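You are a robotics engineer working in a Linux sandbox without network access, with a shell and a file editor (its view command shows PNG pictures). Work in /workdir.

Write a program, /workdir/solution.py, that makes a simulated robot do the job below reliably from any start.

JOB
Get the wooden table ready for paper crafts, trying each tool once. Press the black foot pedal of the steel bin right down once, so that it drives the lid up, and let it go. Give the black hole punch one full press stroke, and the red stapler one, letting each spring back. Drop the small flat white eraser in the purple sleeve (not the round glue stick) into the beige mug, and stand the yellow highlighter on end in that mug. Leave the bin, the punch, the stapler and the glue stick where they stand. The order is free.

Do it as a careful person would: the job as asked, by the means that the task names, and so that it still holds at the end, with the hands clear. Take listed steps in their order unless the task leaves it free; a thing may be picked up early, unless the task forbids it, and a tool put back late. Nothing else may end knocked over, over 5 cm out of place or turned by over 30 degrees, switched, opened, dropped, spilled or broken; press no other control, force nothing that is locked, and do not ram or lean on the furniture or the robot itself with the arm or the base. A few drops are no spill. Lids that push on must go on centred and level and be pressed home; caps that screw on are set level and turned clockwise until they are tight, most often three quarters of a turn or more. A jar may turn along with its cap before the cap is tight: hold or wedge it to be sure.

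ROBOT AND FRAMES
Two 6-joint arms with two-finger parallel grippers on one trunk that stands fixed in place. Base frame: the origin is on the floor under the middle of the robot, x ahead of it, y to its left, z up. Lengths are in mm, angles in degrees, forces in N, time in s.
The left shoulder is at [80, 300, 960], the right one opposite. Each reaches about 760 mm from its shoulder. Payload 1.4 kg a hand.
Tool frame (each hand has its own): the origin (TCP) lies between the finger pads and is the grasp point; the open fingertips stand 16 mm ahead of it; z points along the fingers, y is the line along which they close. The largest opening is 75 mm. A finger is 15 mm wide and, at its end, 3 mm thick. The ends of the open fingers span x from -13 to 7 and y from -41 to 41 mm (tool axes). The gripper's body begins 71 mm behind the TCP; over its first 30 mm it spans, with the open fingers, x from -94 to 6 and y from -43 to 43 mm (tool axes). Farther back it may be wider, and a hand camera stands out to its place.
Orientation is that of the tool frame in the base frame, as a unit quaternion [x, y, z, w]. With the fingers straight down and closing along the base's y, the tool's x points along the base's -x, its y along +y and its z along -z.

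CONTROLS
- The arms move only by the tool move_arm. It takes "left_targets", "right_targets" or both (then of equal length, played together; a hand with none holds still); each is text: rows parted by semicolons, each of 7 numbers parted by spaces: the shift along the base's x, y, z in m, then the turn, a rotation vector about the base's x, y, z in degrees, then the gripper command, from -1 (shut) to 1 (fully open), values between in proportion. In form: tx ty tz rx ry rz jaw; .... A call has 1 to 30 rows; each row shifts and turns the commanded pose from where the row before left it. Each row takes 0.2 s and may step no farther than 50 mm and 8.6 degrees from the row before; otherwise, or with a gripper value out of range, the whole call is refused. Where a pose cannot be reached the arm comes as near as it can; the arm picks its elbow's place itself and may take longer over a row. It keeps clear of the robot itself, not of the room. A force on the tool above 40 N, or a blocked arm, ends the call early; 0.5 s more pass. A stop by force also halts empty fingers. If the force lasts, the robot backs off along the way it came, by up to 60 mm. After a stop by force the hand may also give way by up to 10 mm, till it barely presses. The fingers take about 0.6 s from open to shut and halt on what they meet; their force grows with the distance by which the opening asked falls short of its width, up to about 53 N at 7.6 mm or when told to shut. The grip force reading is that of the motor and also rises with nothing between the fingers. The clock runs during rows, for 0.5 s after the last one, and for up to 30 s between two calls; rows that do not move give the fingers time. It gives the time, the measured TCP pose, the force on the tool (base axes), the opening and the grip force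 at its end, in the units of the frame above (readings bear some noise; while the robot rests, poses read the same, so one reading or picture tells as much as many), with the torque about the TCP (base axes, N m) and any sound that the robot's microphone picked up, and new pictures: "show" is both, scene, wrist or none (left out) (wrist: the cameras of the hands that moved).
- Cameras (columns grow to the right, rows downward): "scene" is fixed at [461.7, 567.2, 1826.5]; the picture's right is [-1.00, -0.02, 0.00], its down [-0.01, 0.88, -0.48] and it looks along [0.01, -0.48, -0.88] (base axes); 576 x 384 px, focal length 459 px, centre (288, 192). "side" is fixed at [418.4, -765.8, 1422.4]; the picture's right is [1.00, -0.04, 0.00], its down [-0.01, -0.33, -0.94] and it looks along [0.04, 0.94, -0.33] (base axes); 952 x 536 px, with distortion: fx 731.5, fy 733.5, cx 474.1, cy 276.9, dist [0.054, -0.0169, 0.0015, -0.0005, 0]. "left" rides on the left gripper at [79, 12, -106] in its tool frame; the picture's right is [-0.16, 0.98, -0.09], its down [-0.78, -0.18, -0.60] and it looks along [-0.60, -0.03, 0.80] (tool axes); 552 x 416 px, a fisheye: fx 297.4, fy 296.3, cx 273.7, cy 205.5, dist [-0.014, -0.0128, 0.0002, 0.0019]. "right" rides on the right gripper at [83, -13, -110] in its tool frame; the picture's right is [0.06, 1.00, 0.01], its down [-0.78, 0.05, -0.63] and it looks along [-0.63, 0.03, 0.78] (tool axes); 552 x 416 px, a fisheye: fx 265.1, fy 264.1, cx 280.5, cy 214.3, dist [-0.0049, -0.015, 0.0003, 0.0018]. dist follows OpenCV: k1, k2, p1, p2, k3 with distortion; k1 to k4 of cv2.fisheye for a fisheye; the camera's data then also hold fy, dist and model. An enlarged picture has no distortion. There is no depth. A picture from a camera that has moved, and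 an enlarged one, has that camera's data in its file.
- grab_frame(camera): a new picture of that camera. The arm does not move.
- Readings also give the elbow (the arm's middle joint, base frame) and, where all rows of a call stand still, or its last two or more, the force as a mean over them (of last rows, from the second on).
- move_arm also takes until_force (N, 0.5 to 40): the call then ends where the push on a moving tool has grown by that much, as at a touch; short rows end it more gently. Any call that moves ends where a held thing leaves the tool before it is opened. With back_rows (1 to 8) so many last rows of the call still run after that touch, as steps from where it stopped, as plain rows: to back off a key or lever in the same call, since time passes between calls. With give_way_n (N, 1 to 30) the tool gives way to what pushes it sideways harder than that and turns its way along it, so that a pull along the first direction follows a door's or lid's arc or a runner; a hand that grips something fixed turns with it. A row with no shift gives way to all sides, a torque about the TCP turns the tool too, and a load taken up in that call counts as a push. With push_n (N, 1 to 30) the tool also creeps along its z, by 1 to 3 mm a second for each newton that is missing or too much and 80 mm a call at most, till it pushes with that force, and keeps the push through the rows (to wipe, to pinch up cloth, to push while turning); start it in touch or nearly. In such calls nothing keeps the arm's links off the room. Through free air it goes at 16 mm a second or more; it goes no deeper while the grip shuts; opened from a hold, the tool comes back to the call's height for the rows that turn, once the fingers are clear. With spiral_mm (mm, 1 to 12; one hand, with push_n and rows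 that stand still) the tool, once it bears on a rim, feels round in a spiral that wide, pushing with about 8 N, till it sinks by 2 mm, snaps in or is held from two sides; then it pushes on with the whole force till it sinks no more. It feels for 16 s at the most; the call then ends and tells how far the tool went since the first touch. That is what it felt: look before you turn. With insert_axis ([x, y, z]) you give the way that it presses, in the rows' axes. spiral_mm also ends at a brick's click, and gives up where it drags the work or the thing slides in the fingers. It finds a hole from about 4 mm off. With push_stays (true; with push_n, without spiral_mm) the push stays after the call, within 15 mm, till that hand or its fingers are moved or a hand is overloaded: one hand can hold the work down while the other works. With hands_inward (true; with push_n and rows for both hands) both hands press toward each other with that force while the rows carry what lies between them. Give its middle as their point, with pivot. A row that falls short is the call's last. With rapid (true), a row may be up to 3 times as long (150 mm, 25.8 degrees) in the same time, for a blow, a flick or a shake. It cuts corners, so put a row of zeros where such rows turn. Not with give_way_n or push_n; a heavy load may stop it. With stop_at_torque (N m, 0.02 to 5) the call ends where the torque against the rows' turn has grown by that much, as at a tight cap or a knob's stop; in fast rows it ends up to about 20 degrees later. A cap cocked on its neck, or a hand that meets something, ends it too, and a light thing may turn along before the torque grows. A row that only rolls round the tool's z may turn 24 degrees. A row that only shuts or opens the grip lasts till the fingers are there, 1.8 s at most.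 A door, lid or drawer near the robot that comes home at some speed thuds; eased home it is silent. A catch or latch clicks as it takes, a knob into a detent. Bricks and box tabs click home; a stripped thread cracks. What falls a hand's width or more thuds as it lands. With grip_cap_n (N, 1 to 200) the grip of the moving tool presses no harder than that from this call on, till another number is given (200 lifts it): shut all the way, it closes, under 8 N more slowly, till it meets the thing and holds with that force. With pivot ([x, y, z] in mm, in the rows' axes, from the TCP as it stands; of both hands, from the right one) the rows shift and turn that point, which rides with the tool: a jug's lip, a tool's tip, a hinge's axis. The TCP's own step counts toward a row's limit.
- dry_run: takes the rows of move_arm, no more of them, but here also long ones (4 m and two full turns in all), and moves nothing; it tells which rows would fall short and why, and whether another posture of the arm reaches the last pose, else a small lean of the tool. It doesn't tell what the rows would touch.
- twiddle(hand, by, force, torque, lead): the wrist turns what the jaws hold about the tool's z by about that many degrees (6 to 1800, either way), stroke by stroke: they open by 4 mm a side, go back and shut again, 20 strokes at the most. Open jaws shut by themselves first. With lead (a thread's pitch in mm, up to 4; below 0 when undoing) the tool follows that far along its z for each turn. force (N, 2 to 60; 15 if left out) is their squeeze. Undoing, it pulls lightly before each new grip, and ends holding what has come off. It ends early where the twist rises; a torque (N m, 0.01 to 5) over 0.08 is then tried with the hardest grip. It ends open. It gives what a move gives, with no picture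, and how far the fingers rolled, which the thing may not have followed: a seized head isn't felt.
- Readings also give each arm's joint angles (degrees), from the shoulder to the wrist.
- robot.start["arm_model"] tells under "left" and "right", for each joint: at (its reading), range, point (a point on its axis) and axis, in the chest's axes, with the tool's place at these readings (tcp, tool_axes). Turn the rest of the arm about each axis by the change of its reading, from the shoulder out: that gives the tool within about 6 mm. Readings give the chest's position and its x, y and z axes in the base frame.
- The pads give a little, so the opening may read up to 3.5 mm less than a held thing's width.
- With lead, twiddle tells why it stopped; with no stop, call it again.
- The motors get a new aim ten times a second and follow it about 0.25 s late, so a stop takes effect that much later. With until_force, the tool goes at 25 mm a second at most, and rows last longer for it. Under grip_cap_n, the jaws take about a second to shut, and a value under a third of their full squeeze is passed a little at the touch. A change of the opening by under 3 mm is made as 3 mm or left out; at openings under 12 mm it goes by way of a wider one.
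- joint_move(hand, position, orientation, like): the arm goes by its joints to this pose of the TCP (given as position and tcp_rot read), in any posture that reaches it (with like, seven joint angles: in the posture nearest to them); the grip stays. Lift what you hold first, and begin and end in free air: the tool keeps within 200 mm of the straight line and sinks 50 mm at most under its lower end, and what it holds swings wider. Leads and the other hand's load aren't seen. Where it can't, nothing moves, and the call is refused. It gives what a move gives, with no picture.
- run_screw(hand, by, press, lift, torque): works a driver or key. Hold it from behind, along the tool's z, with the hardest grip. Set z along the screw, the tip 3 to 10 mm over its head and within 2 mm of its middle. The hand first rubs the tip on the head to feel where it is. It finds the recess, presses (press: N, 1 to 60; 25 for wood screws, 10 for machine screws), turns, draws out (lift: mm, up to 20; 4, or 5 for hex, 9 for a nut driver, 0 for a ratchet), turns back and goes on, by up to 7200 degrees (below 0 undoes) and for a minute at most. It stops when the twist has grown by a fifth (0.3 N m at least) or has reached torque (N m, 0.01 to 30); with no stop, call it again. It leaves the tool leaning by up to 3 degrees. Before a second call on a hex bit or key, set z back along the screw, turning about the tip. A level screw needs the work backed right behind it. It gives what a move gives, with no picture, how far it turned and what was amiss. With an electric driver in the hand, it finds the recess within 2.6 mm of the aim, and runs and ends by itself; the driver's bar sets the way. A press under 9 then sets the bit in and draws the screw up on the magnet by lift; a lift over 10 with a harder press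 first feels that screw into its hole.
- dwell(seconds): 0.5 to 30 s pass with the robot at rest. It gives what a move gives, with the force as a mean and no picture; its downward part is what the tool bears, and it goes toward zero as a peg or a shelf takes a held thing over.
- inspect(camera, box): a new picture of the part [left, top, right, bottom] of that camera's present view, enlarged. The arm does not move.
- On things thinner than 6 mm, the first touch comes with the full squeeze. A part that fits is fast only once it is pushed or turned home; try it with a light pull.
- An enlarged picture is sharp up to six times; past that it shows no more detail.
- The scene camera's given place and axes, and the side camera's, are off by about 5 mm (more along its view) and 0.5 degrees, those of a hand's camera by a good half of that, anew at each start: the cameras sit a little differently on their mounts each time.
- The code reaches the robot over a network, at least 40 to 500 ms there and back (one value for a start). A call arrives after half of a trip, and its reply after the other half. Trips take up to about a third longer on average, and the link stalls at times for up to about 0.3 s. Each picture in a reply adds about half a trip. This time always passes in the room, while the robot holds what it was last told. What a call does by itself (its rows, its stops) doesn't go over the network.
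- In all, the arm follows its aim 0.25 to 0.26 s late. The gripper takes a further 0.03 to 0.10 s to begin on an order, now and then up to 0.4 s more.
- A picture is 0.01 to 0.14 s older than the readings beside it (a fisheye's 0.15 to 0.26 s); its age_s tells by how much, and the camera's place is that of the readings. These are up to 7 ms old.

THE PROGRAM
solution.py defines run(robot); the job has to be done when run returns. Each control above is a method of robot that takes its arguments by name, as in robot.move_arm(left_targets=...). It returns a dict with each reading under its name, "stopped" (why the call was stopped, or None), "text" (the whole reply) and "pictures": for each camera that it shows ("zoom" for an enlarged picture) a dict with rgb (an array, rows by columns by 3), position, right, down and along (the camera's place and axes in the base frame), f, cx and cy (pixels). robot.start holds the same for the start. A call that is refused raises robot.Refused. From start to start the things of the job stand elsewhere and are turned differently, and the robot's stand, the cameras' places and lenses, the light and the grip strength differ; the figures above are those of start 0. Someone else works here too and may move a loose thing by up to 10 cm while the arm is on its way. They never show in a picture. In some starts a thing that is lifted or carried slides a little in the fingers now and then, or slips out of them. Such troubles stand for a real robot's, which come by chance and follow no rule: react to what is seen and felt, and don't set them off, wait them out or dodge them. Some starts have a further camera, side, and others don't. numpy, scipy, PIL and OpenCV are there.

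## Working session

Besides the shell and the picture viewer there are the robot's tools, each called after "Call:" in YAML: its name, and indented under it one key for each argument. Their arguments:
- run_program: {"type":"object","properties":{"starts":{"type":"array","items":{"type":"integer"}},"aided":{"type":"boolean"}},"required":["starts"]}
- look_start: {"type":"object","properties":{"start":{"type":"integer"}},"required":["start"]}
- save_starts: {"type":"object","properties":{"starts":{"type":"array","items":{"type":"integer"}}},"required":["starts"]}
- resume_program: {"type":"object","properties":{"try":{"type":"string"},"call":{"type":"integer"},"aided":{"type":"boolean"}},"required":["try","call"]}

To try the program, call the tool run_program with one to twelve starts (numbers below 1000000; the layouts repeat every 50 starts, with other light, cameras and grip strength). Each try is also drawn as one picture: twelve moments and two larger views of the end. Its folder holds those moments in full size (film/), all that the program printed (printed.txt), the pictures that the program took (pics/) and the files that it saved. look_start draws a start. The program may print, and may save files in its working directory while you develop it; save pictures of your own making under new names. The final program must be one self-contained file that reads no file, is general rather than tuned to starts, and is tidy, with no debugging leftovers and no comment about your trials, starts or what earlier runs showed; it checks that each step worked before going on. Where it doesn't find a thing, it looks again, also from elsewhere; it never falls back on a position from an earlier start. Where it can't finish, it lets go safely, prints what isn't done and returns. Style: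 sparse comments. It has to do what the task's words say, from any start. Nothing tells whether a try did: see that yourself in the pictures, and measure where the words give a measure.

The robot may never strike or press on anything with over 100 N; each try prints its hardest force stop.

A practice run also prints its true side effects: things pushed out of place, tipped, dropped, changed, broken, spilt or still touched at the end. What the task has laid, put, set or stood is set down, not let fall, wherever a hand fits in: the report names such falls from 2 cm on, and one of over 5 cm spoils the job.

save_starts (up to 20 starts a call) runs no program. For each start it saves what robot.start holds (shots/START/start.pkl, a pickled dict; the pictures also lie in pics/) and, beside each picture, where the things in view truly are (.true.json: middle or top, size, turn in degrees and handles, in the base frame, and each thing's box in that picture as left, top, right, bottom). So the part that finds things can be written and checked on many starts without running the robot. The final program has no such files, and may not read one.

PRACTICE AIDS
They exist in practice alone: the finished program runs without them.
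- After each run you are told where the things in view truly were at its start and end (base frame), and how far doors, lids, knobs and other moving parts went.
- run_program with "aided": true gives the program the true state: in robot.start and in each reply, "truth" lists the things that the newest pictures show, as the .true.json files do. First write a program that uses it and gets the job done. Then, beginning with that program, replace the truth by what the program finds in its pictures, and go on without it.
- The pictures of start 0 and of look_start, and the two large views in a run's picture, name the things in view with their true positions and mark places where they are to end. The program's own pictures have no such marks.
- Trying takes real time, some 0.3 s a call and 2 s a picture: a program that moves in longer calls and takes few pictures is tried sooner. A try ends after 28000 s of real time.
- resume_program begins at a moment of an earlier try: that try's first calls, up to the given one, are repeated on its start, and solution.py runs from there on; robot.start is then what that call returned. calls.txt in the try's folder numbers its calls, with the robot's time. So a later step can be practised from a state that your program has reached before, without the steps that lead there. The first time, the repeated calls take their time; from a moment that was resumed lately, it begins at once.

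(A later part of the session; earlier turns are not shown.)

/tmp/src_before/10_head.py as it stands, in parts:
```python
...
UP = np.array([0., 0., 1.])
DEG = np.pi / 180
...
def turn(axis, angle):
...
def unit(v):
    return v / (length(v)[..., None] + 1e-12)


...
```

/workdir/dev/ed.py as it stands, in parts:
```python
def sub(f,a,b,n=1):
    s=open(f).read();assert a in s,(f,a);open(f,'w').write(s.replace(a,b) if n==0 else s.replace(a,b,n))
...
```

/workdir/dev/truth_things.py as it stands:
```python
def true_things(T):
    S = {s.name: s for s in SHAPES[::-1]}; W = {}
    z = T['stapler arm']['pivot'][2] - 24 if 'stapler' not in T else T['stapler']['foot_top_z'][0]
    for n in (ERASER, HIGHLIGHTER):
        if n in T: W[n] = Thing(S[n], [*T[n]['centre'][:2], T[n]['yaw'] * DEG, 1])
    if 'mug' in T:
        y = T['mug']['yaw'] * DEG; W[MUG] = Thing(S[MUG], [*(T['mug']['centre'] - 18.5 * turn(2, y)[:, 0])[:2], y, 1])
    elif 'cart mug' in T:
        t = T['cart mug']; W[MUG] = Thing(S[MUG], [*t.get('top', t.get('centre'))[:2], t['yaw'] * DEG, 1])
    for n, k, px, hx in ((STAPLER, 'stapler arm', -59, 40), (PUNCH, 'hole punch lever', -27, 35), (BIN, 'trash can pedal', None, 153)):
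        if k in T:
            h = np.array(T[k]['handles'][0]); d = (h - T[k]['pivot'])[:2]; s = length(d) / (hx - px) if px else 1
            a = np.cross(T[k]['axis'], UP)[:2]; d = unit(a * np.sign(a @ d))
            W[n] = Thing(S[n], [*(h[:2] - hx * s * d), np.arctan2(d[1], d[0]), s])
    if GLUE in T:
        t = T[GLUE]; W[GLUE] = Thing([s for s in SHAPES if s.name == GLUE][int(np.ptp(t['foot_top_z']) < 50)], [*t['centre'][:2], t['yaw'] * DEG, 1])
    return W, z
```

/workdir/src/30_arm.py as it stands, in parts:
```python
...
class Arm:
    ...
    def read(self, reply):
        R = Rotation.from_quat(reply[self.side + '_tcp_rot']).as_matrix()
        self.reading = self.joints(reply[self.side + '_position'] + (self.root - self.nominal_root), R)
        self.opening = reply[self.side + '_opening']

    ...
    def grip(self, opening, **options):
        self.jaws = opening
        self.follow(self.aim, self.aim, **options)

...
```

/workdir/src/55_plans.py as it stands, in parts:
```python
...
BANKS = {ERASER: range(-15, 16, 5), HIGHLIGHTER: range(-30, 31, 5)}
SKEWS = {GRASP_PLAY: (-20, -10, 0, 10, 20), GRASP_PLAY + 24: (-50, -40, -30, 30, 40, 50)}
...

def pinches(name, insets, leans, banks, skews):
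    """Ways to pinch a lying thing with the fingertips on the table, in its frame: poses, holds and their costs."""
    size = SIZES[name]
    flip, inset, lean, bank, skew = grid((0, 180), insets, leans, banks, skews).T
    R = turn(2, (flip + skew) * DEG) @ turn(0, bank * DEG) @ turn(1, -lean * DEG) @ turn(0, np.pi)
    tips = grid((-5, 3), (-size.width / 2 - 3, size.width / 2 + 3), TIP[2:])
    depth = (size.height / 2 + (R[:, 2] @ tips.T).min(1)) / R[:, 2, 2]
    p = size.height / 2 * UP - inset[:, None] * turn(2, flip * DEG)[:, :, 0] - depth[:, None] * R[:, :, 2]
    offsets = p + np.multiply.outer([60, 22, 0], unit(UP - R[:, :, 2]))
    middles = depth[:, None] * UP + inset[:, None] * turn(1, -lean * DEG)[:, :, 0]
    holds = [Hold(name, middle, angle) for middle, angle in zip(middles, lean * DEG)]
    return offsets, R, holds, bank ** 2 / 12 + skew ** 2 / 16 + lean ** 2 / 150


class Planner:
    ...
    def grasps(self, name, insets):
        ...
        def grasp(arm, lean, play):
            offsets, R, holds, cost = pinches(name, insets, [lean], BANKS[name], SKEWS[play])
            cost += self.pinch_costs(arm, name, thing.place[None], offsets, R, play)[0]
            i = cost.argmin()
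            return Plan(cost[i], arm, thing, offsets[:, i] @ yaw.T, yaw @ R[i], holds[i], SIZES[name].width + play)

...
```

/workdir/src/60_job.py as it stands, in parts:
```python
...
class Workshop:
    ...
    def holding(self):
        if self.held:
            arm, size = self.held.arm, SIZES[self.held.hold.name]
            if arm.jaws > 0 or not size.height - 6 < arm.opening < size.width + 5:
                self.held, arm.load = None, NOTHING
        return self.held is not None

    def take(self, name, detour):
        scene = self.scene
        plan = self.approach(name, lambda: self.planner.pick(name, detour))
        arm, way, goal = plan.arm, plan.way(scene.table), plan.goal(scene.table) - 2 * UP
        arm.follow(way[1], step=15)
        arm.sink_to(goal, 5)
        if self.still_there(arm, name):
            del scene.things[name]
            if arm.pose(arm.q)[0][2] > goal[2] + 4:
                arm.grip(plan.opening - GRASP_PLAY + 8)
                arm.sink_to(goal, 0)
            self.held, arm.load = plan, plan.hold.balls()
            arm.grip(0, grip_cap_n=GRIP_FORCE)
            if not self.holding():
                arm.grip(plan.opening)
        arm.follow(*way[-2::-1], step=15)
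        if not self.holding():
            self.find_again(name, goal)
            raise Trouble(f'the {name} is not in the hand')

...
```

```bash
cd /workdir && grep -n -A22 "plan highlighter" runs/024_start160/notes.txt | head -50 | cut -c1-170; echo; grep -n -B2 -A12 "plan highlighter" runs/026_start182/notes.txt | head -40 | cut -c1-170; echo; grep -A12 "plan eraser" runs/025_start175/notes.txt | sed -n 14,40p | cut -c1-170
```

```text
85:[115|27] plan highlighter left cost 93 tilt 30 bank 0 30 True [  38.5   23.1  102.9   40.7  -27.2 -117.3]
86-[116|27]    at [-6.3  4.3 24.5] rot 1 lag 1 aimz -3 open 44.9 [0.2, -0.5, 2.5] 
87-[117|27]    at [ 1.1 -0.1 -0.8] rot 1 lag 1 aimz -4 open 44.9 [-0.9, -0.5, 0.8] 
88-[118|27]    at [ 1.   0.2 -1.1] rot 1 lag 1 aimz -5 open 44.9 [0.4, 0.6, 2.5] 
89-[120|28]       truth highlighter [524.0, 468.0, 903.0] -> [506.0, 405.0, 902.0] -74.0 162
90-[120|28]    at [ 1.6  0.2 -1.4] rot 1 lag 1 aimz -5 open 0.0 [0.5, 1.5, 4.6] 
91-[121|28]    at [ 2.4  3.4 -0.6] rot 2 lag 2 aimz -6 open 44.9 [-0.2, 1.3, 1.8] 
92-[122|28]    at [-14.7   3.9  47.8] rot 1 lag 1 aimz 10 open 45.1 [0.6, -0.4, -2.8] 
93-[127|31] find highlighter [506.1 403.3   5.    1. ] err(-1,0,0,-1)
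94-[127|31] TROUBLE the highlighter is not in the hand
95-[131|33] in place highlighter True {'sta': 1, 'mug': 1, 'hol': 1, 'bin': 1, 'glu': 1, 'nap': 1, 'hig': 2} err(-1,-0,0,-1)
96:[131|33] plan highlighter left cost 44 tilt 22 bank -10 20 True [ 33.   38.   74.8  63.6 -22.  -72.4]
97-[132|33]    at [-7.3 -0.1 25. ] rot 1 lag 1 aimz -3 open 45.1 [-0.5, 0.4, 2.1] 
98-[133|33]    at [-0.6 -0.6  1.1] rot 1 lag 1 aimz -7 open 45.1 [0.3, 2.2, 5.4] 
99-[134|33]    at [-0.4 -0.5  0.9] rot 1 lag 1 aimz -9 open 45.1 [1.9, 4.0, 7.2] 
100-[135|33]    at [-0.3 -0.5  1. ] rot 1 lag 1 aimz -11 open 45.1 [2.3, 5.2, 6.6] 
101-[137|34]    at [ 2.8  2.2 -1.8] rot 1 lag 1 aimz -9 open 14.9 [2.9, 2.8, 3.8] 
102-[138|34]       truth highlighter [510.0, 402.0, 902.0] -> [500.0, 409.0, 959.0] -73.0 161
103-[138|34]    at [-9.2 -4.6 55.5] rot 0 lag 0 aimz 3 open 14.9 [-4.7, -3.8, -3.0] 
104-[139|34]       truth highlighter [500.0, 409.0, 959.0] -> [597.0, 224.0, 1083.0] 90.0 89
105-[142|36] in place mug True {'sta': 0, 'mug': 1, 'hol': 1, 'bin': 0, 'glu': 2, 'nap': 1} err(0,1,0,0)
106-[142|36] plan mug left cost 28 tilt 71 bank 1 20 True [-22.9  29.6  81.6  21.2  61.8 -37.3]
107-[144|38] in hand highlighter [43.2  0.  26.5] 20 -> [43.9  0.  25.4] 18 true [41.6 -0.8 26.8]
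108-[145|38]       truth highlighter [597.0, 224.0, 1084.0] -> [600.0, 232.0, 967.0] 112.0 88
109-[145|38]    at [ 0.8 -1.4  6.4] rot 1 lag 1 aimz 8 open 14.9 [5.9, -3.7, 1.3] 
110-[146|38]       truth highlighter [600.0, 232.0, 967.0] -> [601.0, 234.0, 962.0] 110.0 88
111-[146|38]    at [0.9 0.5 0.5] rot 1 lag 1 aimz 8 open 14.9 [3.9, -3.4, 0.7] 
112-[149|40]    at [ 0.1  0.9 -0.5] rot 1 lag 1 aimz 9 open 33.0 [0.2, -0.9, -0.2] 
113-[153|41] shows highlighter True

84-[109|23] on floor [  5.6   1.  170. ] true [  6.8   0.9 169. ] eye [-10.3  23.3 330.3]
85-[113|25] in place highlighter True {'sta': 2, 'hig': 2, 'mug': 2, 'hol': 1, 'bin': 2, 'glu': 2, 'nap': 1} err(1,3,-3,0)
86:[113|25] plan highlighter left cost 76 tilt 25 bank 15 20 True [ -5.8  21.5 104.4  33.1  13.5 110.7]
87-[114|25]       truth highlighter [549.0, 366.0, 899.0] -> [507.0, 442.0, 899.0] -154.0 52
88-[114|25]    at [ 6.1 -0.  27.3] rot 1 lag 1 aimz -6 open 45.0 [1.3, -0.2, 2.0] 
89-[115|25]    at [-0.2 -0.5  5.5] rot 1 lag 1 aimz -13 open 45.4 [-1.7, -2.5, 5.9] 
90-[116|25]    at [ 0.1 -0.2  4.8] rot 1 lag 1 aimz -18 open 45.4 [-2.7, -2.6, 9.2] 
91-[119|28] GONE highlighter
92-[120|28]    at [10.4 -7.8 51.4] rot 1 lag 1 aimz 7 open 45.0 [0.0, 0.7, -3.4] 
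93-[125|31] find highlighter [507.5 445.4   3.6   1. ] err(1,2,-3,-0)
94-[125|31] TROUBLE the highlighter is not in the hand
95-[129|33] in place highlighter True {'sta': 1, 'mug': 1, 'hol': 1, 'bin': 1, 'glu': 1, 'nap': 1, 'hig': 2} err(0,2,-3,-0)
96:[129|33] plan highlighter left cost 114 tilt 10 bank 0 -10 False [18.3 38.2 70.2 61.7  1.2 -7.1]
97-[130|33]    at [ 1.1  0.8 25.3] rot 1 lag 1 aimz -3 open 45.0 [5.1, 2.1, 2.0] 
98-[131|33]    at [-0.2  0.   2.4] rot 1 lag 1 aimz -8 open 45.4 [2.9, 0.0, 4.4] 
99-[132|33]    at [-0.2  0.1  2.1] rot 1 lag 1 aimz -12 open 45.4 [4.0, 0.6, 5.9] 
100-[134|34]    at [-0.5 -1.8  1.9] rot 1 lag 1 aimz -12 open 25.6 [2.9, 1.6, 6.6] 
101-[135|34]    at [-0.2 -0.2  1.8] rot 2 lag 2 aimz -16 open 25.6 [6.7, 2.8, 7.2] 
102-[136|34]    at [-0.3 -1.3  1.6] rot 2 lag 2 aimz -15 open 15.8 [-1.5, -0.7, 4.7] 
103-[137|34]       truth highlighter [506.0, 444.0, 899.0] -> [501.0, 441.0, 957.0] -155.0 55
104-[137|34] LAY
105-[138|34]       truth highlighter [501.0, 441.0, 957.0] -> [475.0, 408.0, 950.0] -100.0 55
106-[139|34]       truth highlighter [475.0, 408.0, 950.0] -> [474.0, 408.0, 913.0] -100.0 55
107-[140|34]       truth highlighter [474.0, 408.0, 913.0] -> [478.0, 409.0, 901.0] -100.0 56
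108-[150|37] find highlighter [478.6 411.5   4.5   1. ] err(1,2,-3,-0)
109-[155|39] in place highlighter True {'sta': 1, 'mug': 2, 'hol': 1, 'bin': 1, 'glu': 1, 'nap': 1, 'hig': 2} err(1,2,-3,-0)
110:[155|39] plan highlighter left cost 44 tilt 20 bank 0 20 True [-4.6 27.8 93.3 56.8 19.9 96.1]
111-[156|39]    at [ 6.9  1.3 26.6] rot 1 lag 1 aimz -5 open 45.0 [0.1, -0.4, 2.1] 
112-[157|39]    at [-0.6  0.7  2.7] rot 1 lag 1 aimz -10 open 45.0 [0.9, -1.4, 4.3] 
113-[158|39]    at [-0.5  0.8  2.4] rot 1 lag 1 aimz -14 open 45.0 [2.7, -3.4, 8.3] 
114-[160|40]    at [-0.5 -4.9  1.7] rot 1 lag 1 aimz -13 open 24.5 [1.6, -2.6, 6.4] 
115-[161|40]    at [-0.4 -4.9  1. ] rot 1 lag 1 aimz -16 open 24.8 [-7.0, -1.0, 6.5] 
116-[162|40]    at [-0.2 -4.2  1. ] rot 2 lag 2 aimz -16 open 24.1 [-11.7, -1.4, 5.7] 
117-[163|40]    at [-0.  -3.7  1.2] rot 2 lag 2 aimz -17 open 24.1 [-9.0, -1.5, 6.5] 
118-[164|40]    at [ 0.  -3.3  1.5] rot 3 lag 3 aimz -17 open 23.8 [-10.8, -0.2, 6.5] 
119-[165|40]    at [-1.   2.3  1.2] rot 2 lag 2 aimz -16 open 15.8 [-5.3, -0.8, 7.1] 
120-[166|40]       truth highlighter [481.0, 410.0, 899.0] -> [476.0, 404.0, 947.0] -101.0 55
121-[166|40]    at [ 7.7 -1.2 51.9] rot 1 lag 1 aimz 7 open 15.8 [4.1, -0.1, -1.5] 
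122-[167|40]       truth highlighter [476.0, 404.0, 947.0] -> [606.0, 251.0, 1075.0] 47.0 83

[113|30]    at [0.1 0.1 3.2] rot 0 lag 0 aimz -12 open 49.7 [0.0, 2.5, 6.5] 
[114|30]    at [-0.   0.1  3. ] rot 1 lag 1 aimz -17 open 49.7 [1.5, 2.0, 9.1] 
[117|33] GONE eraser
[118|33]    at [-21.1  -6.3  48.8] rot 1 lag 1 aimz 7 open 49.7 [-0.5, -1.4, -2.0] 
[123|36] find eraser [422.6  62.2   4.6   1. ] err(-1,-1,0,-0)
[123|36] TROUBLE the eraser is not in the hand
[128|39] in place eraser True {'sta': 3, 'hig': 2, 'mug': 2, 'hol': 0, 'bin': 2, 'glu': 2, 'nap': 2, 'era': 1} err(-1,-1,0,0)
[128|39] plan eraser left cost 69 tilt 41 bank 10 -40 True [-24.8  17.  105.4  32.6 -33.7  65.4]
[129|39]    at [-8.9  0.  27. ] rot 1 lag 1 aimz -6 open 49.7 [-0.2, 1.7, 2.8] 
[130|39]    at [-1.   0.4  3.5] rot 1 lag 1 aimz -12 open 49.7 [2.4, 1.8, 6.3] 
[131|39]    at [-0.9  0.5  3.1] rot 1 lag 1 aimz -16 open 49.7 [3.4, 3.8, 9.9] 
[134|42] GONE eraser
[135|42]    at [-21.3  -6.1  48.8] rot 1 lag 1 aimz 7 open 49.7 [-0.5, -0.7, -2.6] 
[140|45] find eraser False 
[140|45] TROUBLE the eraser is not in the hand
[145|48] find eraser [422.   62.4   4.6   1. ] err(-2,-1,0,-0)
[150|51] in place eraser True {'sta': 3, 'hig': 2, 'mug': 2, 'hol': 0, 'bin': 2, 'glu': 2, 'nap': 2, 'era': 1} err(-2,-0,0,0)
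[150|51] plan eraser left cost 69 tilt 41 bank 10 -40 True [-24.8  17.1 105.4  32.7 -33.8  65.6]
[151|51]    at [-8.3 -0.9 28. ] rot 1 lag 1 aimz -7 open 49.7 [0.8, 0.6, 2.4] 
[152|51]    at [-2.   0.5  3.5] rot 1 lag 1 aimz -13 open 49.7 [0.9, 3.4, 7.9] 
[153|51]    at [-1.9  0.5  3.1] rot 1 lag 1 aimz -17 open 49.7 [1.0, 4.1, 10.0] 
[154|51]    at [-1.7  0.4  3.1] rot 1 lag 1 aimz -17 open 49.7 [3.2, 4.9, 10.5] 
[155|51]    at [-1.7  0.4  3. ] rot 1 lag 1 aimz -17 open 49.7 [1.4, 5.0, 9.4] 
[158|54] GONE eraser
[159|54]    at [-21.4  -5.8  47.9] rot 1 lag 1 aimz 8 open 49.7 [0.8, -1.9, -2.3] 
[164|57] find eraser [421.9  62.3   4.6   1. ] err(-2,-1,0,-0)
[164|57] TROUBLE the eraser is not in the hand
```

```bash
cd /workdir && python3 - <<'E'
exec(open('/workdir/dev/ed.py').read())
print(open('/workdir/dev/ed.py').read())
E
cat mk.sh; cat dev/sum.py | head -40
```

```text
def sub(f,a,b,n=1):
    s=open(f).read();assert a in s,(f,a);open(f,'w').write(s.replace(a,b) if n==0 else s.replace(a,b,n))
def between(f,a,b,new):
    s=open(f).read();i=s.index(a);j=s.index(b,i+1) if b else len(s);open(f,'w').write(s[:i]+new+s[j:])

#!/bin/sh
cd /workdir
if [ "$1" = final ]; then cat src/*.py > solution.py; else cat src/*.py dev/truth_things.py dev/logger.py > solution.py; fi
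python3 -c "import solution" && wc -l solution.py
import sys,re,pickle,numpy as np
for p in sys.argv[1:]:
    N=open(p+'/notes.txt').read().split('\n');o=[];cur=None;mx={}
    for l in N:
        if '] plan ' in l:
            m=re.search(r'plan (.*) (left|right) cost (\d+) tilt (\d+)',l);cur=m[1][:3];o.append(f'{cur}:{m[2][0]}{m[3]}t{m[4]}');rows=[]
        m=re.search(r'at \[(.*?)\].*\] (-?[\d.]+) .*F=\[(.+?)\]',l)
        if m: rows.append((float(m[2]),[float(x) for x in m[3].split()],float(m[1].split()[0])))
        if '] depths' in l:
            t=l.split('[')[-1].strip(' ]').split()[-1]
            if rows:
                full={'bin':6,'hol':15.7,'sta':8.9}[cur];f=[r[1][0] for r in rows if r[0]>=full]
                o[-1]+=f"({max(r[0] for r in rows)}@{f[0] if f else '!!!'} F{rows[-1][1]} x{rows[-1][2]:.0f} tr{t})"
            else: o[-1]+=f'(tr{t})'
        if re.search('TROUBLE|SLID|GONE|LAY|Error|in place.* False|shows.*False',l) or re.search(r'find (?!napk).*False',l): o.append('{'+re.sub(r'\{.*','',l)[:75]+'}')
        if 'on floor' in l: o.append(re.sub(' +',' ',l.split('on floor')[1].split('eye')[0]))
    T=pickle.load(open(p+'/log.pkl','rb'))['truth']
    if 'highlighter' in T:
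        h=np.ptp(T['highlighter']['foot_top_z']);o.append(f'lean{np.degrees(np.arccos(min(1,h/123.2)))+8:.0f}' if h<121.5 else 'upright')
    print(p[5:],*o,'|',open(p+'/printed.txt').read().strip().split('\n')[-1],N[-2].split('|')[0])
```

```bash
cd /workdir && python3 - <<'E'
exec(open('/workdir/dev/ed.py').read())
f='src/55_plans.py'
sub(f,"def pinches(name, insets, leans, banks, skews):","def pinches(name, insets, leans, banks, skews, play=0):")
sub(f,"""    offsets = p + np.multiply.outer([60, 22, 0], unit(UP - R[:, :, 2]))
""","""    # The lower finger stays where it meets the table, so it starts near the thing and the upper one rakes it in.
    spare = (size.width + play - (size.width + 13 * abs(np.sin(skew * DEG))) / np.cos(skew * DEG)) / 2 - 7
    p += (np.maximum(spare, 0) * bank / 30)[:, None] * turn(2, (flip + skew) * DEG)[:, :, 1]
    offsets = p + np.multiply.outer([60, 22, 0], unit(UP - R[:, :, 2]))
""")
sub(f,"pinches(name, insets, [lean], BANKS[name], SKEWS[play])","pinches(name, insets, [lean], BANKS[name], SKEWS[play], play)")
f='src/60_job.py'
sub(f,"""            if not self.holding():
                arm.grip(plan.opening)
""","""            if not self.holding() and arm.opening > 2:
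                arm.grip(plan.opening)
""")
E
awk 'length>120' src/*.py; ./mk.sh
```

```text
1573 solution.py
```

Call:
run_program:
  starts: [179,159,123,165,167,129]
  aided: true

```text
start 179: the program ran to its end; ended at 262 s after 181 calls; force stops 0; side effects: none; picture: runs/027_start179/film.png
truly, at the start (base frame, mm): trash can pedal middle [600.0, -344.0, 948.0], turned to -0.0 degrees (shut 0.0, open 6.0); hole punch lever middle [709.0, -78.0, 963.0], turned to -0.0 degrees (shut 0.0, open 16.0); stapler arm middle [560.0, -151.0, 948.0], turned to -0.0 degrees (shut 0.0, open 9.0); eraser middle [516.0, -8.0, 914.0], turned -63.0 degrees; cart mug top [576.0, 154.0, 914.0], turned 148.0 degrees; highlighter middle [673.0, 259.0, 917.0], turned -152.0 degrees; mug middle [561.0, 164.0, 959.0], turned 148.0 degrees; stapler middle [561.0, -150.0, 924.0], turned -105.0 degrees
truly, at the end (base frame, mm): trash can pedal middle [600.0, -344.0, 948.0], turned to -0.0 degrees (shut 0.0, open 6.0); hole punch lever middle [709.0, -78.0, 963.0], turned to -0.0 degrees (shut 0.0, open 16.0); stapler arm middle [560.0, -151.0, 948.0], turned to -0.0 degrees (shut 0.0, open 9.0); eraser middle [578.0, 160.0, 919.0], turned 11.0 degrees; cart mug top [576.0, 154.0, 914.0], turned 148.0 degrees; highlighter middle [584.0, 140.0, 975.0], turned -38.0 degrees; stapler middle [561.0, -150.0, 924.0], turned -105.0 degrees; mug middle [561.0, 164.0, 959.0], turned 148.0 degrees
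truly, parts that move: trash can pedal turns from 0 (shut) to 6 (open) degrees: -0 at the start, -0 to 6.5 on the way, -0 at the end; hole punch lever turns from 0 (shut) to 16 (open) degrees: -0 at the start, -0 to 16 on the way, -0 at the end; stapler arm turns from 0 (shut) to 9 (open) degrees: -0 at the start, -0 to 9 on the way, -0 at the end; trash can lid turns from 0 (shut) to 94 (open) degrees: -0 at the start, -0 to 29.8 on the way, -0 at the end
Done.

start 159: the program ran to its end; ended at 423 s after 242 calls; force stops 0; side effects: none; picture: runs/027_start159/film.png
truly, at the start (base frame, mm): trash can pedal middle [590.0, -171.0, 942.0], turned to -0.0 degrees (shut 0.0, open 6.0); hole punch lever middle [682.0, 57.0, 957.0], turned to -0.0 degrees (shut 0.0, open 16.0); stapler arm middle [549.0, -15.0, 947.0], turned to -0.0 degrees (shut 0.0, open 9.0); eraser middle [466.0, 107.0, 909.0], turned 47.0 degrees; cart mug top [606.0, 246.0, 908.0], turned 66.0 degrees; highlighter middle [563.0, 356.0, 912.0], turned -125.0 degrees; mug middle [613.0, 263.0, 953.0], turned 66.0 degrees; stapler middle [548.0, -14.0, 920.0], turned -63.0 degrees
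truly, at the end (base frame, mm): trash can pedal middle [590.0, -171.0, 942.0], turned to -0.0 degrees (shut 0.0, open 6.0); hole punch lever middle [682.0, 57.0, 957.0], turned to -0.0 degrees (shut 0.0, open 16.0); stapler arm middle [549.0, -15.0, 947.0], turned to -0.0 degrees (shut 0.0, open 9.0); eraser middle [605.0, 256.0, 914.0], turned -15.0 degrees; cart mug top [606.0, 246.0, 908.0], turned 66.0 degrees; highlighter middle [604.0, 232.0, 969.0], turned 41.0 degrees; mug middle [613.0, 263.0, 953.0], turned 66.0 degrees; stapler middle [548.0, -14.0, 920.0], turned -63.0 degrees
truly, parts that move: trash can pedal turns from 0 (shut) to 6 (open) degrees: -0 at the start, -0 to 6.5 on the way, -0 at the end; hole punch lever turns from 0 (shut) to 16 (open) degrees: -0 at the start, -0 to 16 on the way, -0 at the end; stapler arm turns from 0 (shut) to 9 (open) degrees: -0 at the start, -0 to 9 on the way, -0 at the end; trash can lid turns from 0 (shut) to 94 (open) degrees: -0 at the start, -0 to 17.1 on the way, -0 at the end
the left arm stopped in row 6 (left hand): the held thing left the tool; the commanded pose is now the measured one
the left arm stopped in row 5 (left hand): the held thing left the tool; the commanded pose is now the measured one
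Done.

start 123: the program ran to its end; ended at 281 s after 155 calls; force stops 0; side effects: none; picture: runs/027_start123/film.png
truly, at the start (base frame, mm): trash can pedal middle [528.0, -220.0, 933.0], turned to -0.0 degrees (shut 0.0, open 6.0); hole punch lever middle [692.0, 61.0, 950.0], turned to -0.0 degrees (shut 0.0, open 16.0); stapler arm middle [521.0, 4.0, 937.0], turned to -0.0 degrees (shut 0.0, open 9.0); eraser middle [487.0, 160.0, 900.0], turned 139.0 degrees; cart mug top [638.0, 291.0, 899.0], turned -32.0 degrees; highlighter middle [582.0, 398.0, 902.0], turned -123.0 degrees; mug middle [653.0, 281.0, 944.0], turned -32.0 degrees; stapler middle [523.0, 5.0, 911.0], turned -148.0 degrees; trash can middle [672.0, -262.0, 1066.0], turned -106.0 degrees
truly, at the end (base frame, mm): trash can pedal middle [528.0, -220.0, 933.0], turned to -0.0 degrees (shut 0.0, open 6.0); hole punch lever middle [693.0, 61.0, 950.0], turned to -0.0 degrees (shut 0.0, open 16.0); stapler arm middle [521.0, 4.0, 937.0], turned to -0.0 degrees (shut 0.0, open 9.0); eraser middle [639.0, 291.0, 905.0], turned -154.0 degrees; cart mug top [638.0, 291.0, 899.0], turned -32.0 degrees; highlighter middle [653.0, 273.0, 960.0], turned -99.0 degrees; mug middle [653.0, 281.0, 944.0], turned -32.0 degrees; trash can middle [672.0, -262.0, 1066.0], turned -106.0 degrees; stapler middle [523.0, 5.0, 911.0], turned -148.0 degrees; trash can lid middle [671.0, -262.0, 1257.0], turned to -0.0 degrees (shut 0.0, open 94.0)
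truly, parts that move: trash can pedal turns from 0 (shut) to 6 (open) degrees: -0 at the start, -0 to 6.5 on the way, -0 at the end; hole punch lever turns from 0 (shut) to 16 (open) degrees: -0 at the start, -0 to 16 on the way, -0 at the end; stapler arm turns from 0 (shut) to 9 (open) degrees: -0 at the start, -0 to 9 on the way, -0 at the end; trash can lid turns from 0 (shut) to 94 (open) degrees: -0 at the start, -0 to 18.1 on the way, -0 at the end
Done.

start 165: the program ran to its end; ended at 215 s after 156 calls; force stops 0; side effects: none; picture: runs/027_start165/film.png
truly, at the start (base frame, mm): trash can pedal middle [483.0, -360.0, 949.0], turned to -0.0 degrees (shut 0.0, open 6.0); hole punch lever middle [605.0, -33.0, 966.0], turned to -0.0 degrees (shut 0.0, open 16.0); stapler arm middle [443.0, -78.0, 948.0], turned to -0.0 degrees (shut 0.0, open 9.0); eraser middle [496.0, 52.0, 916.0], turned -108.0 degrees; cart mug top [568.0, 118.0, 915.0], turned 38.0 degrees; highlighter middle [535.0, 249.0, 918.0], turned 73.0 degrees; mug middle [582.0, 129.0, 960.0], turned 38.0 degrees; trash can middle [605.0, -274.0, 1082.0], turned -55.0 degrees; stapler middle [443.0, -77.0, 925.0], turned -87.0 degrees; glue stick middle [711.0, 150.0, 959.0], turned 109.0 degrees
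truly, at the end (base frame, mm): trash can pedal middle [483.0, -360.0, 949.0], turned to -0.0 degrees (shut 0.0, open 6.0); hole punch lever middle [605.0, -33.0, 966.0], turned to -0.0 degrees (shut 0.0, open 16.0); stapler arm middle [443.0, -79.0, 948.0], turned to -0.0 degrees (shut 0.0, open 9.0); eraser middle [571.0, 112.0, 921.0], turned -23.0 degrees; cart mug top [568.0, 118.0, 915.0], turned 38.0 degrees; highlighter middle [588.0, 132.0, 976.0], turned 87.0 degrees; stapler middle [443.0, -77.0, 925.0], turned -87.0 degrees; trash can middle [605.0, -274.0, 1082.0], turned -55.0 degrees; mug middle [582.0, 129.0, 960.0], turned 38.0 degrees; trash can lid middle [604.0, -274.0, 1273.0], turned to -0.0 degrees (shut 0.0, open 94.0); hole punch middle [613.0, -38.0, 928.0], turned -123.0 degrees
truly, parts that move: trash can pedal turns from 0 (shut) to 6 (open) degrees: -0 at the start, -0 to 6.5 on the way, -0 at the end; hole punch lever turns from 0 (shut) to 16 (open) degrees: -0 at the start, -0 to 16 on the way, -0 at the end; stapler arm turns from 0 (shut) to 9 (open) degrees: -0 at the start, -0 to 9 on the way, -0 at the end; trash can lid turns from 0 (shut) to 94 (open) degrees: -0 at the start, -0 to 20.2 on the way, -0 at the end
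Done.

start 167: the program ran to its end; ended at 241 s after 148 calls; force stops 0; side effects: none; picture: runs/027_start167/film.png
truly, at the start (base frame, mm): trash can pedal middle [519.0, -279.0, 930.0], turned to -0.0 degrees (shut 0.0, open 6.0); hole punch lever middle [661.0, -9.0, 945.0], turned to -0.0 degrees (shut 0.0, open 16.0); stapler arm middle [487.0, -63.0, 934.0], turned to -0.0 degrees (shut 0.0, open 9.0); eraser middle [458.0, 77.0, 897.0], turned -118.0 degrees; cart mug top [514.0, 189.0, 896.0], turned -44.0 degrees; highlighter middle [507.0, 388.0, 900.0], turned -171.0 degrees; mug middle [527.0, 176.0, 941.0], turned -44.0 degrees; stapler middle [488.0, -62.0, 908.0], turned -141.0 degrees; trash can middle [654.0, -214.0, 1064.0], turned -64.0 degrees
truly, at the end (base frame, mm): trash can pedal middle [519.0, -279.0, 930.0], turned to -0.0 degrees (shut 0.0, open 6.0); hole punch lever middle [661.0, -9.0, 945.0], turned to -0.0 degrees (shut 0.0, open 16.0); stapler arm middle [487.0, -63.0, 934.0], turned to -0.0 degrees (shut 0.0, open 9.0); eraser middle [517.0, 170.0, 907.0], turned -14.0 degrees; cart mug top [514.0, 189.0, 896.0], turned -44.0 degrees; highlighter middle [518.0, 191.0, 957.0], turned 72.0 degrees; mug middle [527.0, 176.0, 941.0], turned -44.0 degrees; stapler middle [488.0, -62.0, 908.0], turned -141.0 degrees; trash can middle [654.0, -214.0, 1064.0], turned -64.0 degrees; trash can lid middle [653.0, -215.0, 1254.0], turned to -0.0 degrees (shut 0.0, open 94.0)
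truly, parts that move: trash can pedal turns from 0 (shut) to 6 (open) degrees: -0 at the start, -0 to 6.5 on the way, -0 at the end; hole punch lever turns from 0 (shut) to 16 (open) degrees: -0 at the start, -0 to 16 on the way, -0 at the end; stapler arm turns from 0 (shut) to 9 (open) degrees: -0 at the start, -0 to 9 on the way, -0 at the end; trash can lid turns from 0 (shut) to 94 (open) degrees: -0 at the start, -0 to 27.7 on the way, -0 at the end
Done.

start 129: the program ran to its end; ended at 296 s after 191 calls; force stops 0; side effects: none; picture: runs/027_start129/film.png
truly, at the start (base frame, mm): trash can pedal middle [600.0, -344.0, 948.0], turned to -0.0 degrees (shut 0.0, open 6.0); hole punch lever middle [709.0, -78.0, 963.0], turned to -0.0 degrees (shut 0.0, open 16.0); stapler arm middle [560.0, -151.0, 948.0], turned to -0.0 degrees (shut 0.0, open 9.0); eraser middle [516.0, -8.0, 914.0], turned -63.0 degrees; cart mug top [576.0, 154.0, 914.0], turned 148.0 degrees; highlighter middle [673.0, 259.0, 917.0], turned -152.0 degrees; mug middle [561.0, 164.0, 959.0], turned 148.0 degrees; stapler middle [561.0, -150.0, 924.0], turned -105.0 degrees
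truly, at the end (base frame, mm): trash can pedal middle [600.0, -344.0, 948.0], turned to -0.0 degrees (shut 0.0, open 6.0); hole punch lever middle [709.0, -78.0, 963.0], turned to -0.0 degrees (shut 0.0, open 16.0); stapler arm middle [560.0, -151.0, 948.0], turned to -0.0 degrees (shut 0.0, open 9.0); eraser middle [578.0, 156.0, 919.0], turned -19.0 degrees; cart mug top [576.0, 154.0, 914.0], turned 148.0 degrees; highlighter middle [562.0, 136.0, 975.0], turned -5.0 degrees; stapler middle [561.0, -150.0, 924.0], turned -105.0 degrees; mug middle [561.0, 164.0, 959.0], turned 148.0 degrees
truly, parts that move: trash can pedal turns from 0 (shut) to 6 (open) degrees: -0 at the start, -0 to 6.5 on the way, -0 at the end; hole punch lever turns from 0 (shut) to 16 (open) degrees: -0 at the start, -0 to 16 on the way, -0 at the end; stapler arm turns from 0 (shut) to 9 (open) degrees: -0 at the start, -0 to 9 on the way, -0 at the end; trash can lid turns from 0 (shut) to 94 (open) degrees: -0 at the start, -0 to 25.6 on the way, -0 at the end
the eraser is not in the hand
Done.
```

```bash
cd /workdir && python3 dev/sum.py runs/027_* | cut -c1-700; grep -n -A60 "plan highlighter" runs/027_start179/notes.txt | head -50 | cut -c1-150
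```

```text
027_start123 bin:r40t25(6.5@23.5 F[28.5] x4 tr33.1) hol:l72t50(16.0@13.5 F[16.0] x13 tr15.1) sta:l51t35(9.0@21.0 F[23.5] x3 tr14.1) {[87|19] in place eraser False } era:l58t21 mug:l51t45  [ 1.7 -1.1 210. ] true [ 1.7 0.2 206. ]  hig:l94t28 mug:l24t71 mug:l11t65 mug:l40t69 upright | Done. [154
027_start129 bin:r52t27(6.5@21.0 F[28.5] x6 tr31.3) hol:r79t50(16.0@18.5 F[19.5, 25.0] x9 tr14.9) sta:r50t30(9.0@21.0 F[23.5] x2 tr12.9) era:l64t30 {[99|24] TROUBLE the eraser is not in the hand} era:l100t33 mug:l55t50  [ -1.4 1.5 340. ] true [ 1.3 1.8 341. ]  hig:l144t41 {[138|35] LAY} hig:l51t21 mug:l33t72 mug:l8t66 mug:l12t69 upright | Done. [190
027_start159 bin:r55t30(6.5@23.5 F[27.0, 29.0] x8 tr29.2) hol:l72t50(16.0@16.0 F[20.8, 27.3] x13 tr13.7) sta:l51t35(9.0@18.5 F[27.7, 29.0] x10 tr17.8) era:l56t11 {[103|19] TROUBLE the left arm stopped in row 6 (left hand): the held thing } {[108|22] find eraser False } {[108|22] find eraser False } era:l58t5 mug:l48t40  [ 0.7 11.2 350. ] true [ -0.5 9.9 345. ]  hig:l96t30 {[152|36] LAY} {[168|42] in place highlighter False } hig:l105t22 {[180|45] LAY} hig:l24t20 {[204|51] TROUBLE the left arm stopped in row 5 (left hand): the held thing } hig:l24t20 mug:l15t73 mug:l6t67 upright | Done. [241
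027_start165 bin:r34t18(6.5@23.5 F[28.5] x6 tr31.2) hol:r60t40(16.0@18.5 F[21.0] x11 tr14.8) sta:r36t20(9.0@21.0 F[28.5] x2 tr17.2) era:l79t18 mug:l48t40  [ 1.9 -6.1 340. ] true [ 3.6 -5.6 337. ]  hig:l61t25 mug:l15t73 mug:l6t65 mug:l22t68 upright | Done. [155
027_start167 bin:r40t28(6.5@21.0 F[26.0] x5 tr27.5) hol:l75t55(16.0@13.5 F[19.3, 25.3] x11 tr12.1) sta:r44t30(9.0@21.0 F[23.5] x-1 tr13.5) era:l58t14 mug:l43t30  [ 1.5 -18.2 340. ] true [ 3.3 -18.9 346. ]  {[116|26] in place highlighter False } hig:l58t31 mug:l4t60 upright | Done. [147
027_start179 bin:r52t27(6.5@21.0 F[28.5] x5 tr30.5) hol:r80t50(16.0@13.5 F[18.5] x12 tr14.4) sta:r51t35(9.0@21.0 F[27.3, 29.0] x2 tr16.8) era:l62t30 mug:l54t45  [-0.4 8. 10. ] true [ 1.3 5.8 11. ]  hig:l125t42 {[133|27] LAY} hig:l28t21 mug:l11t71 mug:l7t68 upright | Done. [180
94:[120|26] plan highlighter left cost 125 tilt 42 bank -15 -40 False [ -1.   58.5  38.5  40.7   1.2 -23.9]
95-[121|26]    at [10.6 -2.4 29.1] rot 1 lag 1 aimz -9 open 45.1 [-14.0, 0.8, -3.4] 
96-[122|26]    at [ 0.8 -0.4  4.4] rot 1 lag 1 aimz -15 open 45.1 [-10.8, -0.4, 0.2] 
97-[123|26]    at [-2.2  1.1  4.2] rot 1 lag 1 aimz -20 open 45.1 [-3.0, -1.3, 3.9] 
98-[124|26]    at [-2.3  1.2  4.9] rot 2 lag 2 aimz -21 open 45.1 [11.3, 0.2, 8.4] 
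99-[125|26]    at [-1.8  1.3  4.7] rot 2 lag 2 aimz -20 open 45.1 [8.0, -0.2, 6.4] 
100-[127|27]    at [-2.3  0.7  1.6] rot 2 lag 2 aimz -17 open 23.7 [-8.1, -0.8, 1.4] 
101-[128|27]    at [-2.3  0.7  1.4] rot 2 lag 2 aimz -21 open 23.7 [0.3, 0.1, 4.7] 
102-[129|27]    at [-2.2  0.2  2. ] rot 3 lag 3 aimz -21 open 23.7 [10.1, -1.1, 5.6] 
103-[130|27]    at [-1.9  0.1  1.5] rot 3 lag 3 aimz -21 open 23.7 [6.0, -0.2, 5.1] 
104-[131|27]    at [-1.3  0.8  1.7] rot 4 lag 4 aimz -21 open 23.7 [7.0, 0.1, 4.9] 
105-[132|27]       truth highlighter [673.0, 259.0, 917.0] -> [670.0, 263.0, 917.0] -165.0 1
106-[132|27]    at [-0.5  0.   0.7] rot 4 lag 4 aimz -20 open 15.2 [4.5, 0.6, 4.0] 
107-[133|27]       truth highlighter [670.0, 263.0, 917.0] -> [646.0, 264.0, 956.0] -165.0 6
108-[133|27]    at [ 20.4 -10.2  39.5] rot 2 lag 2 aimz 16 open 15.2 [2.3, 0.5, -3.4] 
109-[133|27] LAY
110-[134|27]       truth highlighter [646.0, 264.0, 956.0] -> [498.0, 27.0, 970.0] -162.0 17
111-[135|27]       truth highlighter [498.0, 27.0, 970.0] -> [509.0, 29.0, 940.0] -161.0 17
112-[136|27]       truth highlighter [509.0, 29.0, 940.0] -> [523.0, 27.0, 920.0] -161.0 15
113-[139|27]       truth highlighter [524.0, 27.0, 918.0] -> [522.0, 31.0, 918.0] -161.0 13
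114-[146|30] find highlighter [524.3  30.3   3.5   1. ] err(2,0,-1,-0)
115-[151|32] in place highlighter True {'sta': 2, 'mug': 1, 'hol': 1, 'bin': 1, 'glu': 1, 'nap': 1, 'hig': 2} err(2,0,-1,-0)
116:[151|32] plan highlighter left cost 28 tilt 21 bank 5 20 True [-45.2  39.9  69.7  60.3  18.  105.6]
117-[152|32]    at [ 5.1  1.9 26.1] rot 1 lag 1 aimz -4 open 44.8 [0.6, -1.2, 1.6] 
118-[153|32]    at [0.9 0.5 4.6] rot 1 lag 1 aimz -11 open 44.8 [2.9, -5.1, 6.1] 
119-[154|32]    at [1.2 0.7 4.1] rot 1 lag 1 aimz -16 open 44.8 [0.9, -6.1, 7.7] 
120-[156|33]    at [ 1.3 -1.   3. ] rot 1 lag 1 aimz -14 open 24.1 [-0.3, -2.5, 5.7] 
121-[157|33]    at [ 1.2 -0.8  2.4] rot 1 lag 1 aimz -19 open 24.4 [-3.1, -2.4, 9.0] 
122-[158|33]       truth highlighter [522.0, 30.0, 917.0] -> [521.0, 37.0, 917.0] -151.0 5
123-[158|33]    at [-0.4 -0.6  2.3] rot 2 lag 2 aimz -19 open 16.3 [-2.2, -0.1, 4.6] 
124-[159|33]       truth highlighter [521.0, 37.0, 917.0] -> [514.0, 37.0, 972.0] -151.0 6
125-[160|33]       truth highlighter [514.0, 37.0, 972.0] -> [578.0, 146.0, 1095.0] 137.0 94
126-[163|35] in place mug True {'sta': 2, 'mug': 1, 'hol': 0, 'bin': 2, 'glu': 2, 'nap': 1} err(1,-2,-1,-0)
127-[163|35] plan mug left cost 11 tilt 71 bank -1 20 True [ -6.5  18.2 100.7  -5.5 -36.7  13. ]
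128-[165|37] in hand highlighter [43.2  0.  25.5] 20 -> [47.4  0.  30.1] 23 true [44.1 -3.1 26.5]
129-[166|37]       truth highlighter [578.0, 145.0, 1095.0] -> [580.0, 151.0, 1094.0] 54.0 90
130-[169|39] in place mug True {'sta': 2, 'mug': 1, 'hol': 2, 'bin': 2, 'glu': 2, 'nap': 0} err(1,-2,-1,-1)
131-[169|39] plan mug left cost 7 tilt 68 bank -2 23 True [-11.5  14.5 102.1  -3.5 -17.8   5.6]
132-[171|41] in hand highlighter [47.4  0.  30.1] 23 -> [47.4  0.  30.1] 23 true [45.6  0.1 25.4]
133-[172|41]       truth highlighter [580.0, 151.0, 1094.0] -> [582.0, 144.0, 993.0] 65.0 90
134-[172|41]    at [ 0.9 -1.1 14.1] rot 1 lag 1 aimz 1 open 15.9 [3.8, -1.1, 2.1] 
135-[173|41]       truth highlighter [582.0, 144.0, 993.0] -> [583.0, 144.0, 985.0] 111.0 91
136-[173|41]    at [ 0.7 -0.3  5.9] rot 1 lag 1 aimz -5 open 15.9 [0.7, -0.1, 2.0] 
137-[176|43]       truth highlighter [583.0, 144.0, 985.0] -> [584.0, 141.0, 975.0] 69.0 90
138-[176|43]    at [ 1.2 -0.5  4.6] rot 0 lag 0 aimz -4 open 32.9 [-0.6, 0.8, 1.6] 
139-[180|44] shows highlighter True
```

```bash
cd /workdir && grep -n -A200 "plan eraser" runs/027_start159/notes.txt | grep -v " at \[" | head -70 | cut -c1-150
```

```text
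68:[92|18] plan eraser left cost 56 tilt 11 bank -5 -10 True [-23.8  36.3  70.3  65.5   7.9 -71.1]
76-[101|19]       truth eraser [466.0, 106.0, 909.0] -> [466.0, 109.0, 914.0] 76.0 90
77-[103|19] TROUBLE the left arm stopped in row 6 (left hand): the held thing left the tool; the commanded pose is now the measured one
78-[108|22] find eraser False 
79-[108|22] find eraser False 
80-[113|25] find eraser [466.4 110.9   1.3   1. ] err(0,2,-2,-0)
81-[117|27] in place eraser True {'sta': 2, 'hig': 1, 'mug': 1, 'hol': 2, 'bin': 1, 'glu': 2, 'nap': 2, 'era': 1} err(0,2,-2,-0)
82:[117|27] plan eraser left cost 58 tilt 5 bank -5 0 True [-20.2  34.8  73.9  66.3   0.5 -95.7]
90-[126|28]       truth eraser [465.0, 109.0, 915.0] -> [466.0, 109.0, 978.0] 75.0 84
91-[127|28]       truth eraser [466.0, 109.0, 978.0] -> [600.0, 240.0, 1069.0] -6.0 90
92-[130|30] in place mug True {'sta': 1, 'hig': 1, 'mug': 2, 'hol': 1, 'bin': 1, 'glu': 2, 'nap': 1} err(-0,1,-2,0)
93-[130|30] plan mug left cost 48 tilt 40 bank 0 0 True [-6.  34.7 59.3 46.  -0.   0.1]
94-[131|30]       truth eraser [600.0, 240.0, 1069.0] -> [603.0, 241.0, 1026.0] -6.0 90
96-[132|30]       truth eraser [603.0, 241.0, 1026.0] -> [599.0, 246.0, 1010.0] -6.0 90
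99-[134|30]       truth eraser [599.0, 246.0, 1010.0] -> [601.0, 245.0, 1016.0] -6.0 90
101-[137|32]       truth eraser [601.0, 245.0, 1016.0] -> [605.0, 256.0, 914.0] -15.0 0
103-[141|33] shows eraser True
104-[141|33] on floor [  0.7  11.2 350. ] true [ -0.5   9.9 345. ] eye [-78.7 -12.5 311. ]
105-[145|35] in place highlighter True {'sta': 1, 'hig': 1, 'mug': 1, 'hol': 1, 'bin': 1, 'glu': 1, 'nap': 1} err(-0,1,-2,-0)
106-[145|35] plan highlighter left cost 96 tilt 30 bank 0 -30 False [  4.3  47.5  53.7  58.6  22.7 -46.4]
112-[152|36]       truth highlighter [563.0, 356.0, 912.0] -> [557.0, 344.0, 972.0] -125.0 1
113-[152|36] LAY
114-[153|36]       truth highlighter [557.0, 344.0, 972.0] -> [484.0, 189.0, 969.0] 101.0 2
115-[154|36]       truth highlighter [484.0, 189.0, 969.0] -> [485.0, 179.0, 934.0] 100.0 2
116-[155|36]       truth highlighter [485.0, 179.0, 934.0] -> [485.0, 171.0, 912.0] 100.0 2
117-[163|39] find highlighter [484.7 172.9   1.7   1. ] err(-0,1,-2,0)
118-[164|39]       truth highlighter [485.0, 172.0, 912.0] -> [552.0, 114.0, 912.0] 97.0 0
119-[168|42] find highlighter [551.3 114.9   1.7   1. ] err(-1,1,-2,0)
120-[168|42] in place highlighter False {'sta': 2, 'mug': 3, 'hol': 1, 'bin': 2, 'glu': 2, 'nap': 0, 'hig': 2} err(-1,1,-2,0)
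121-[172|44] in place highlighter True {'sta': 1, 'mug': 2, 'hol': 1, 'bin': 1, 'glu': 1, 'nap': 1, 'hig': 1} err(-1,1,-2,0)
122-[172|44] plan highlighter left cost 105 tilt 22 bank 10 -20 False [-17.5  43.8  58.9  59.8 -13.9  64.6]
128-[179|45]       truth highlighter [552.0, 114.0, 912.0] -> [556.0, 113.0, 912.0] 98.0 18
130-[180|45]       truth highlighter [556.0, 113.0, 912.0] -> [550.0, 118.0, 973.0] 97.0 18
131-[180|45] LAY
132-[181|45]       truth highlighter [550.0, 118.0, 973.0] -> [480.0, 140.0, 963.0] -140.0 30
133-[182|45]       truth highlighter [480.0, 140.0, 963.0] -> [484.0, 140.0, 927.0] -140.0 30
134-[183|45]       truth highlighter [484.0, 140.0, 927.0] -> [484.0, 144.0, 912.0] -140.0 30
135-[191|48] find highlighter [483.2 147.1   3.8   1. ] err(-1,2,-1,-0)
136-[195|50] in place highlighter True {'sta': 2, 'mug': 1, 'hol': 1, 'bin': 2, 'glu': 1, 'nap': 1, 'hig': 2} err(-1,2,-1,-1)
137-[195|50] plan highlighter left cost 24 tilt 20 bank 0 20 True [-39.   28.9  88.9  58.1  19.6 102.2]
143-[204|51] TROUBLE the left arm stopped in row 5 (left hand): the held thing left the tool; the commanded pose is now the measured one
144-[209|54] find highlighter [484.2 146.8   3.8   1. ] err(-1,2,-1,-0)
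147-[213|56] in place highlighter True {'sta': 2, 'mug': 1, 'hol': 1, 'bin': 1, 'glu': 1, 'nap': 1, 'hig': 2} err(-1,2,-1,-0)
148-[213|56] plan highlighter left cost 24 tilt 20 bank 0 20 True [-38.9  29.4  88.1  58.5  19.6 101.8]
154-[220|57]       truth highlighter [486.0, 147.0, 912.0] -> [479.0, 141.0, 960.0] -141.0 36
156-[221|57]       truth highlighter [479.0, 141.0, 960.0] -> [605.0, 236.0, 1088.0] 149.0 95
157-[224|59] in place mug True {'sta': 2, 'mug': 1, 'hol': 0, 'bin': 2, 'glu': 1, 'nap': 1} err(-1,1,-1,0)
158-[224|59] plan mug left cost 15 tilt 73 bank 1 20 True [  7.8  33.8  76.3  18.9 -61.9  36.4]
159-[226|61] in hand highlighter [43.2  0.  24.5] 20 -> [50.2  0.  30.3] 23 true [42.4 -1.5 26.7]
160-[227|61]       truth highlighter [605.0, 236.0, 1088.0] -> [603.0, 241.0, 1089.0] 36.0 88
161-[230|63] in place mug True {'sta': 1, 'mug': 1, 'hol': 1, 'bin': 1, 'glu': 1, 'nap': 0} err(-1,1,-1,1)
162-[230|63] plan mug left cost 6 tilt 67 bank -2 23 True [ -9.2  15.8 101.   -3.6   7.7  -5.4]
163-[232|65] in hand highlighter [50.2  0.  30.3] 23 -> [50.2  0.  30.3] 23 true [43.8  0.6 24.8]
164-[233|65]       truth highlighter [603.0, 241.0, 1089.0] -> [601.0, 234.0, 990.0] 46.0 88
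166-[234|65]       truth highlighter [601.0, 234.0, 990.0] -> [604.0, 233.0, 985.0] 73.0 89
168-[237|67]       truth highlighter [604.0, 233.0, 985.0] -> [603.0, 232.0, 969.0] 59.0 90
170-[241|68] shows highlighter True
```

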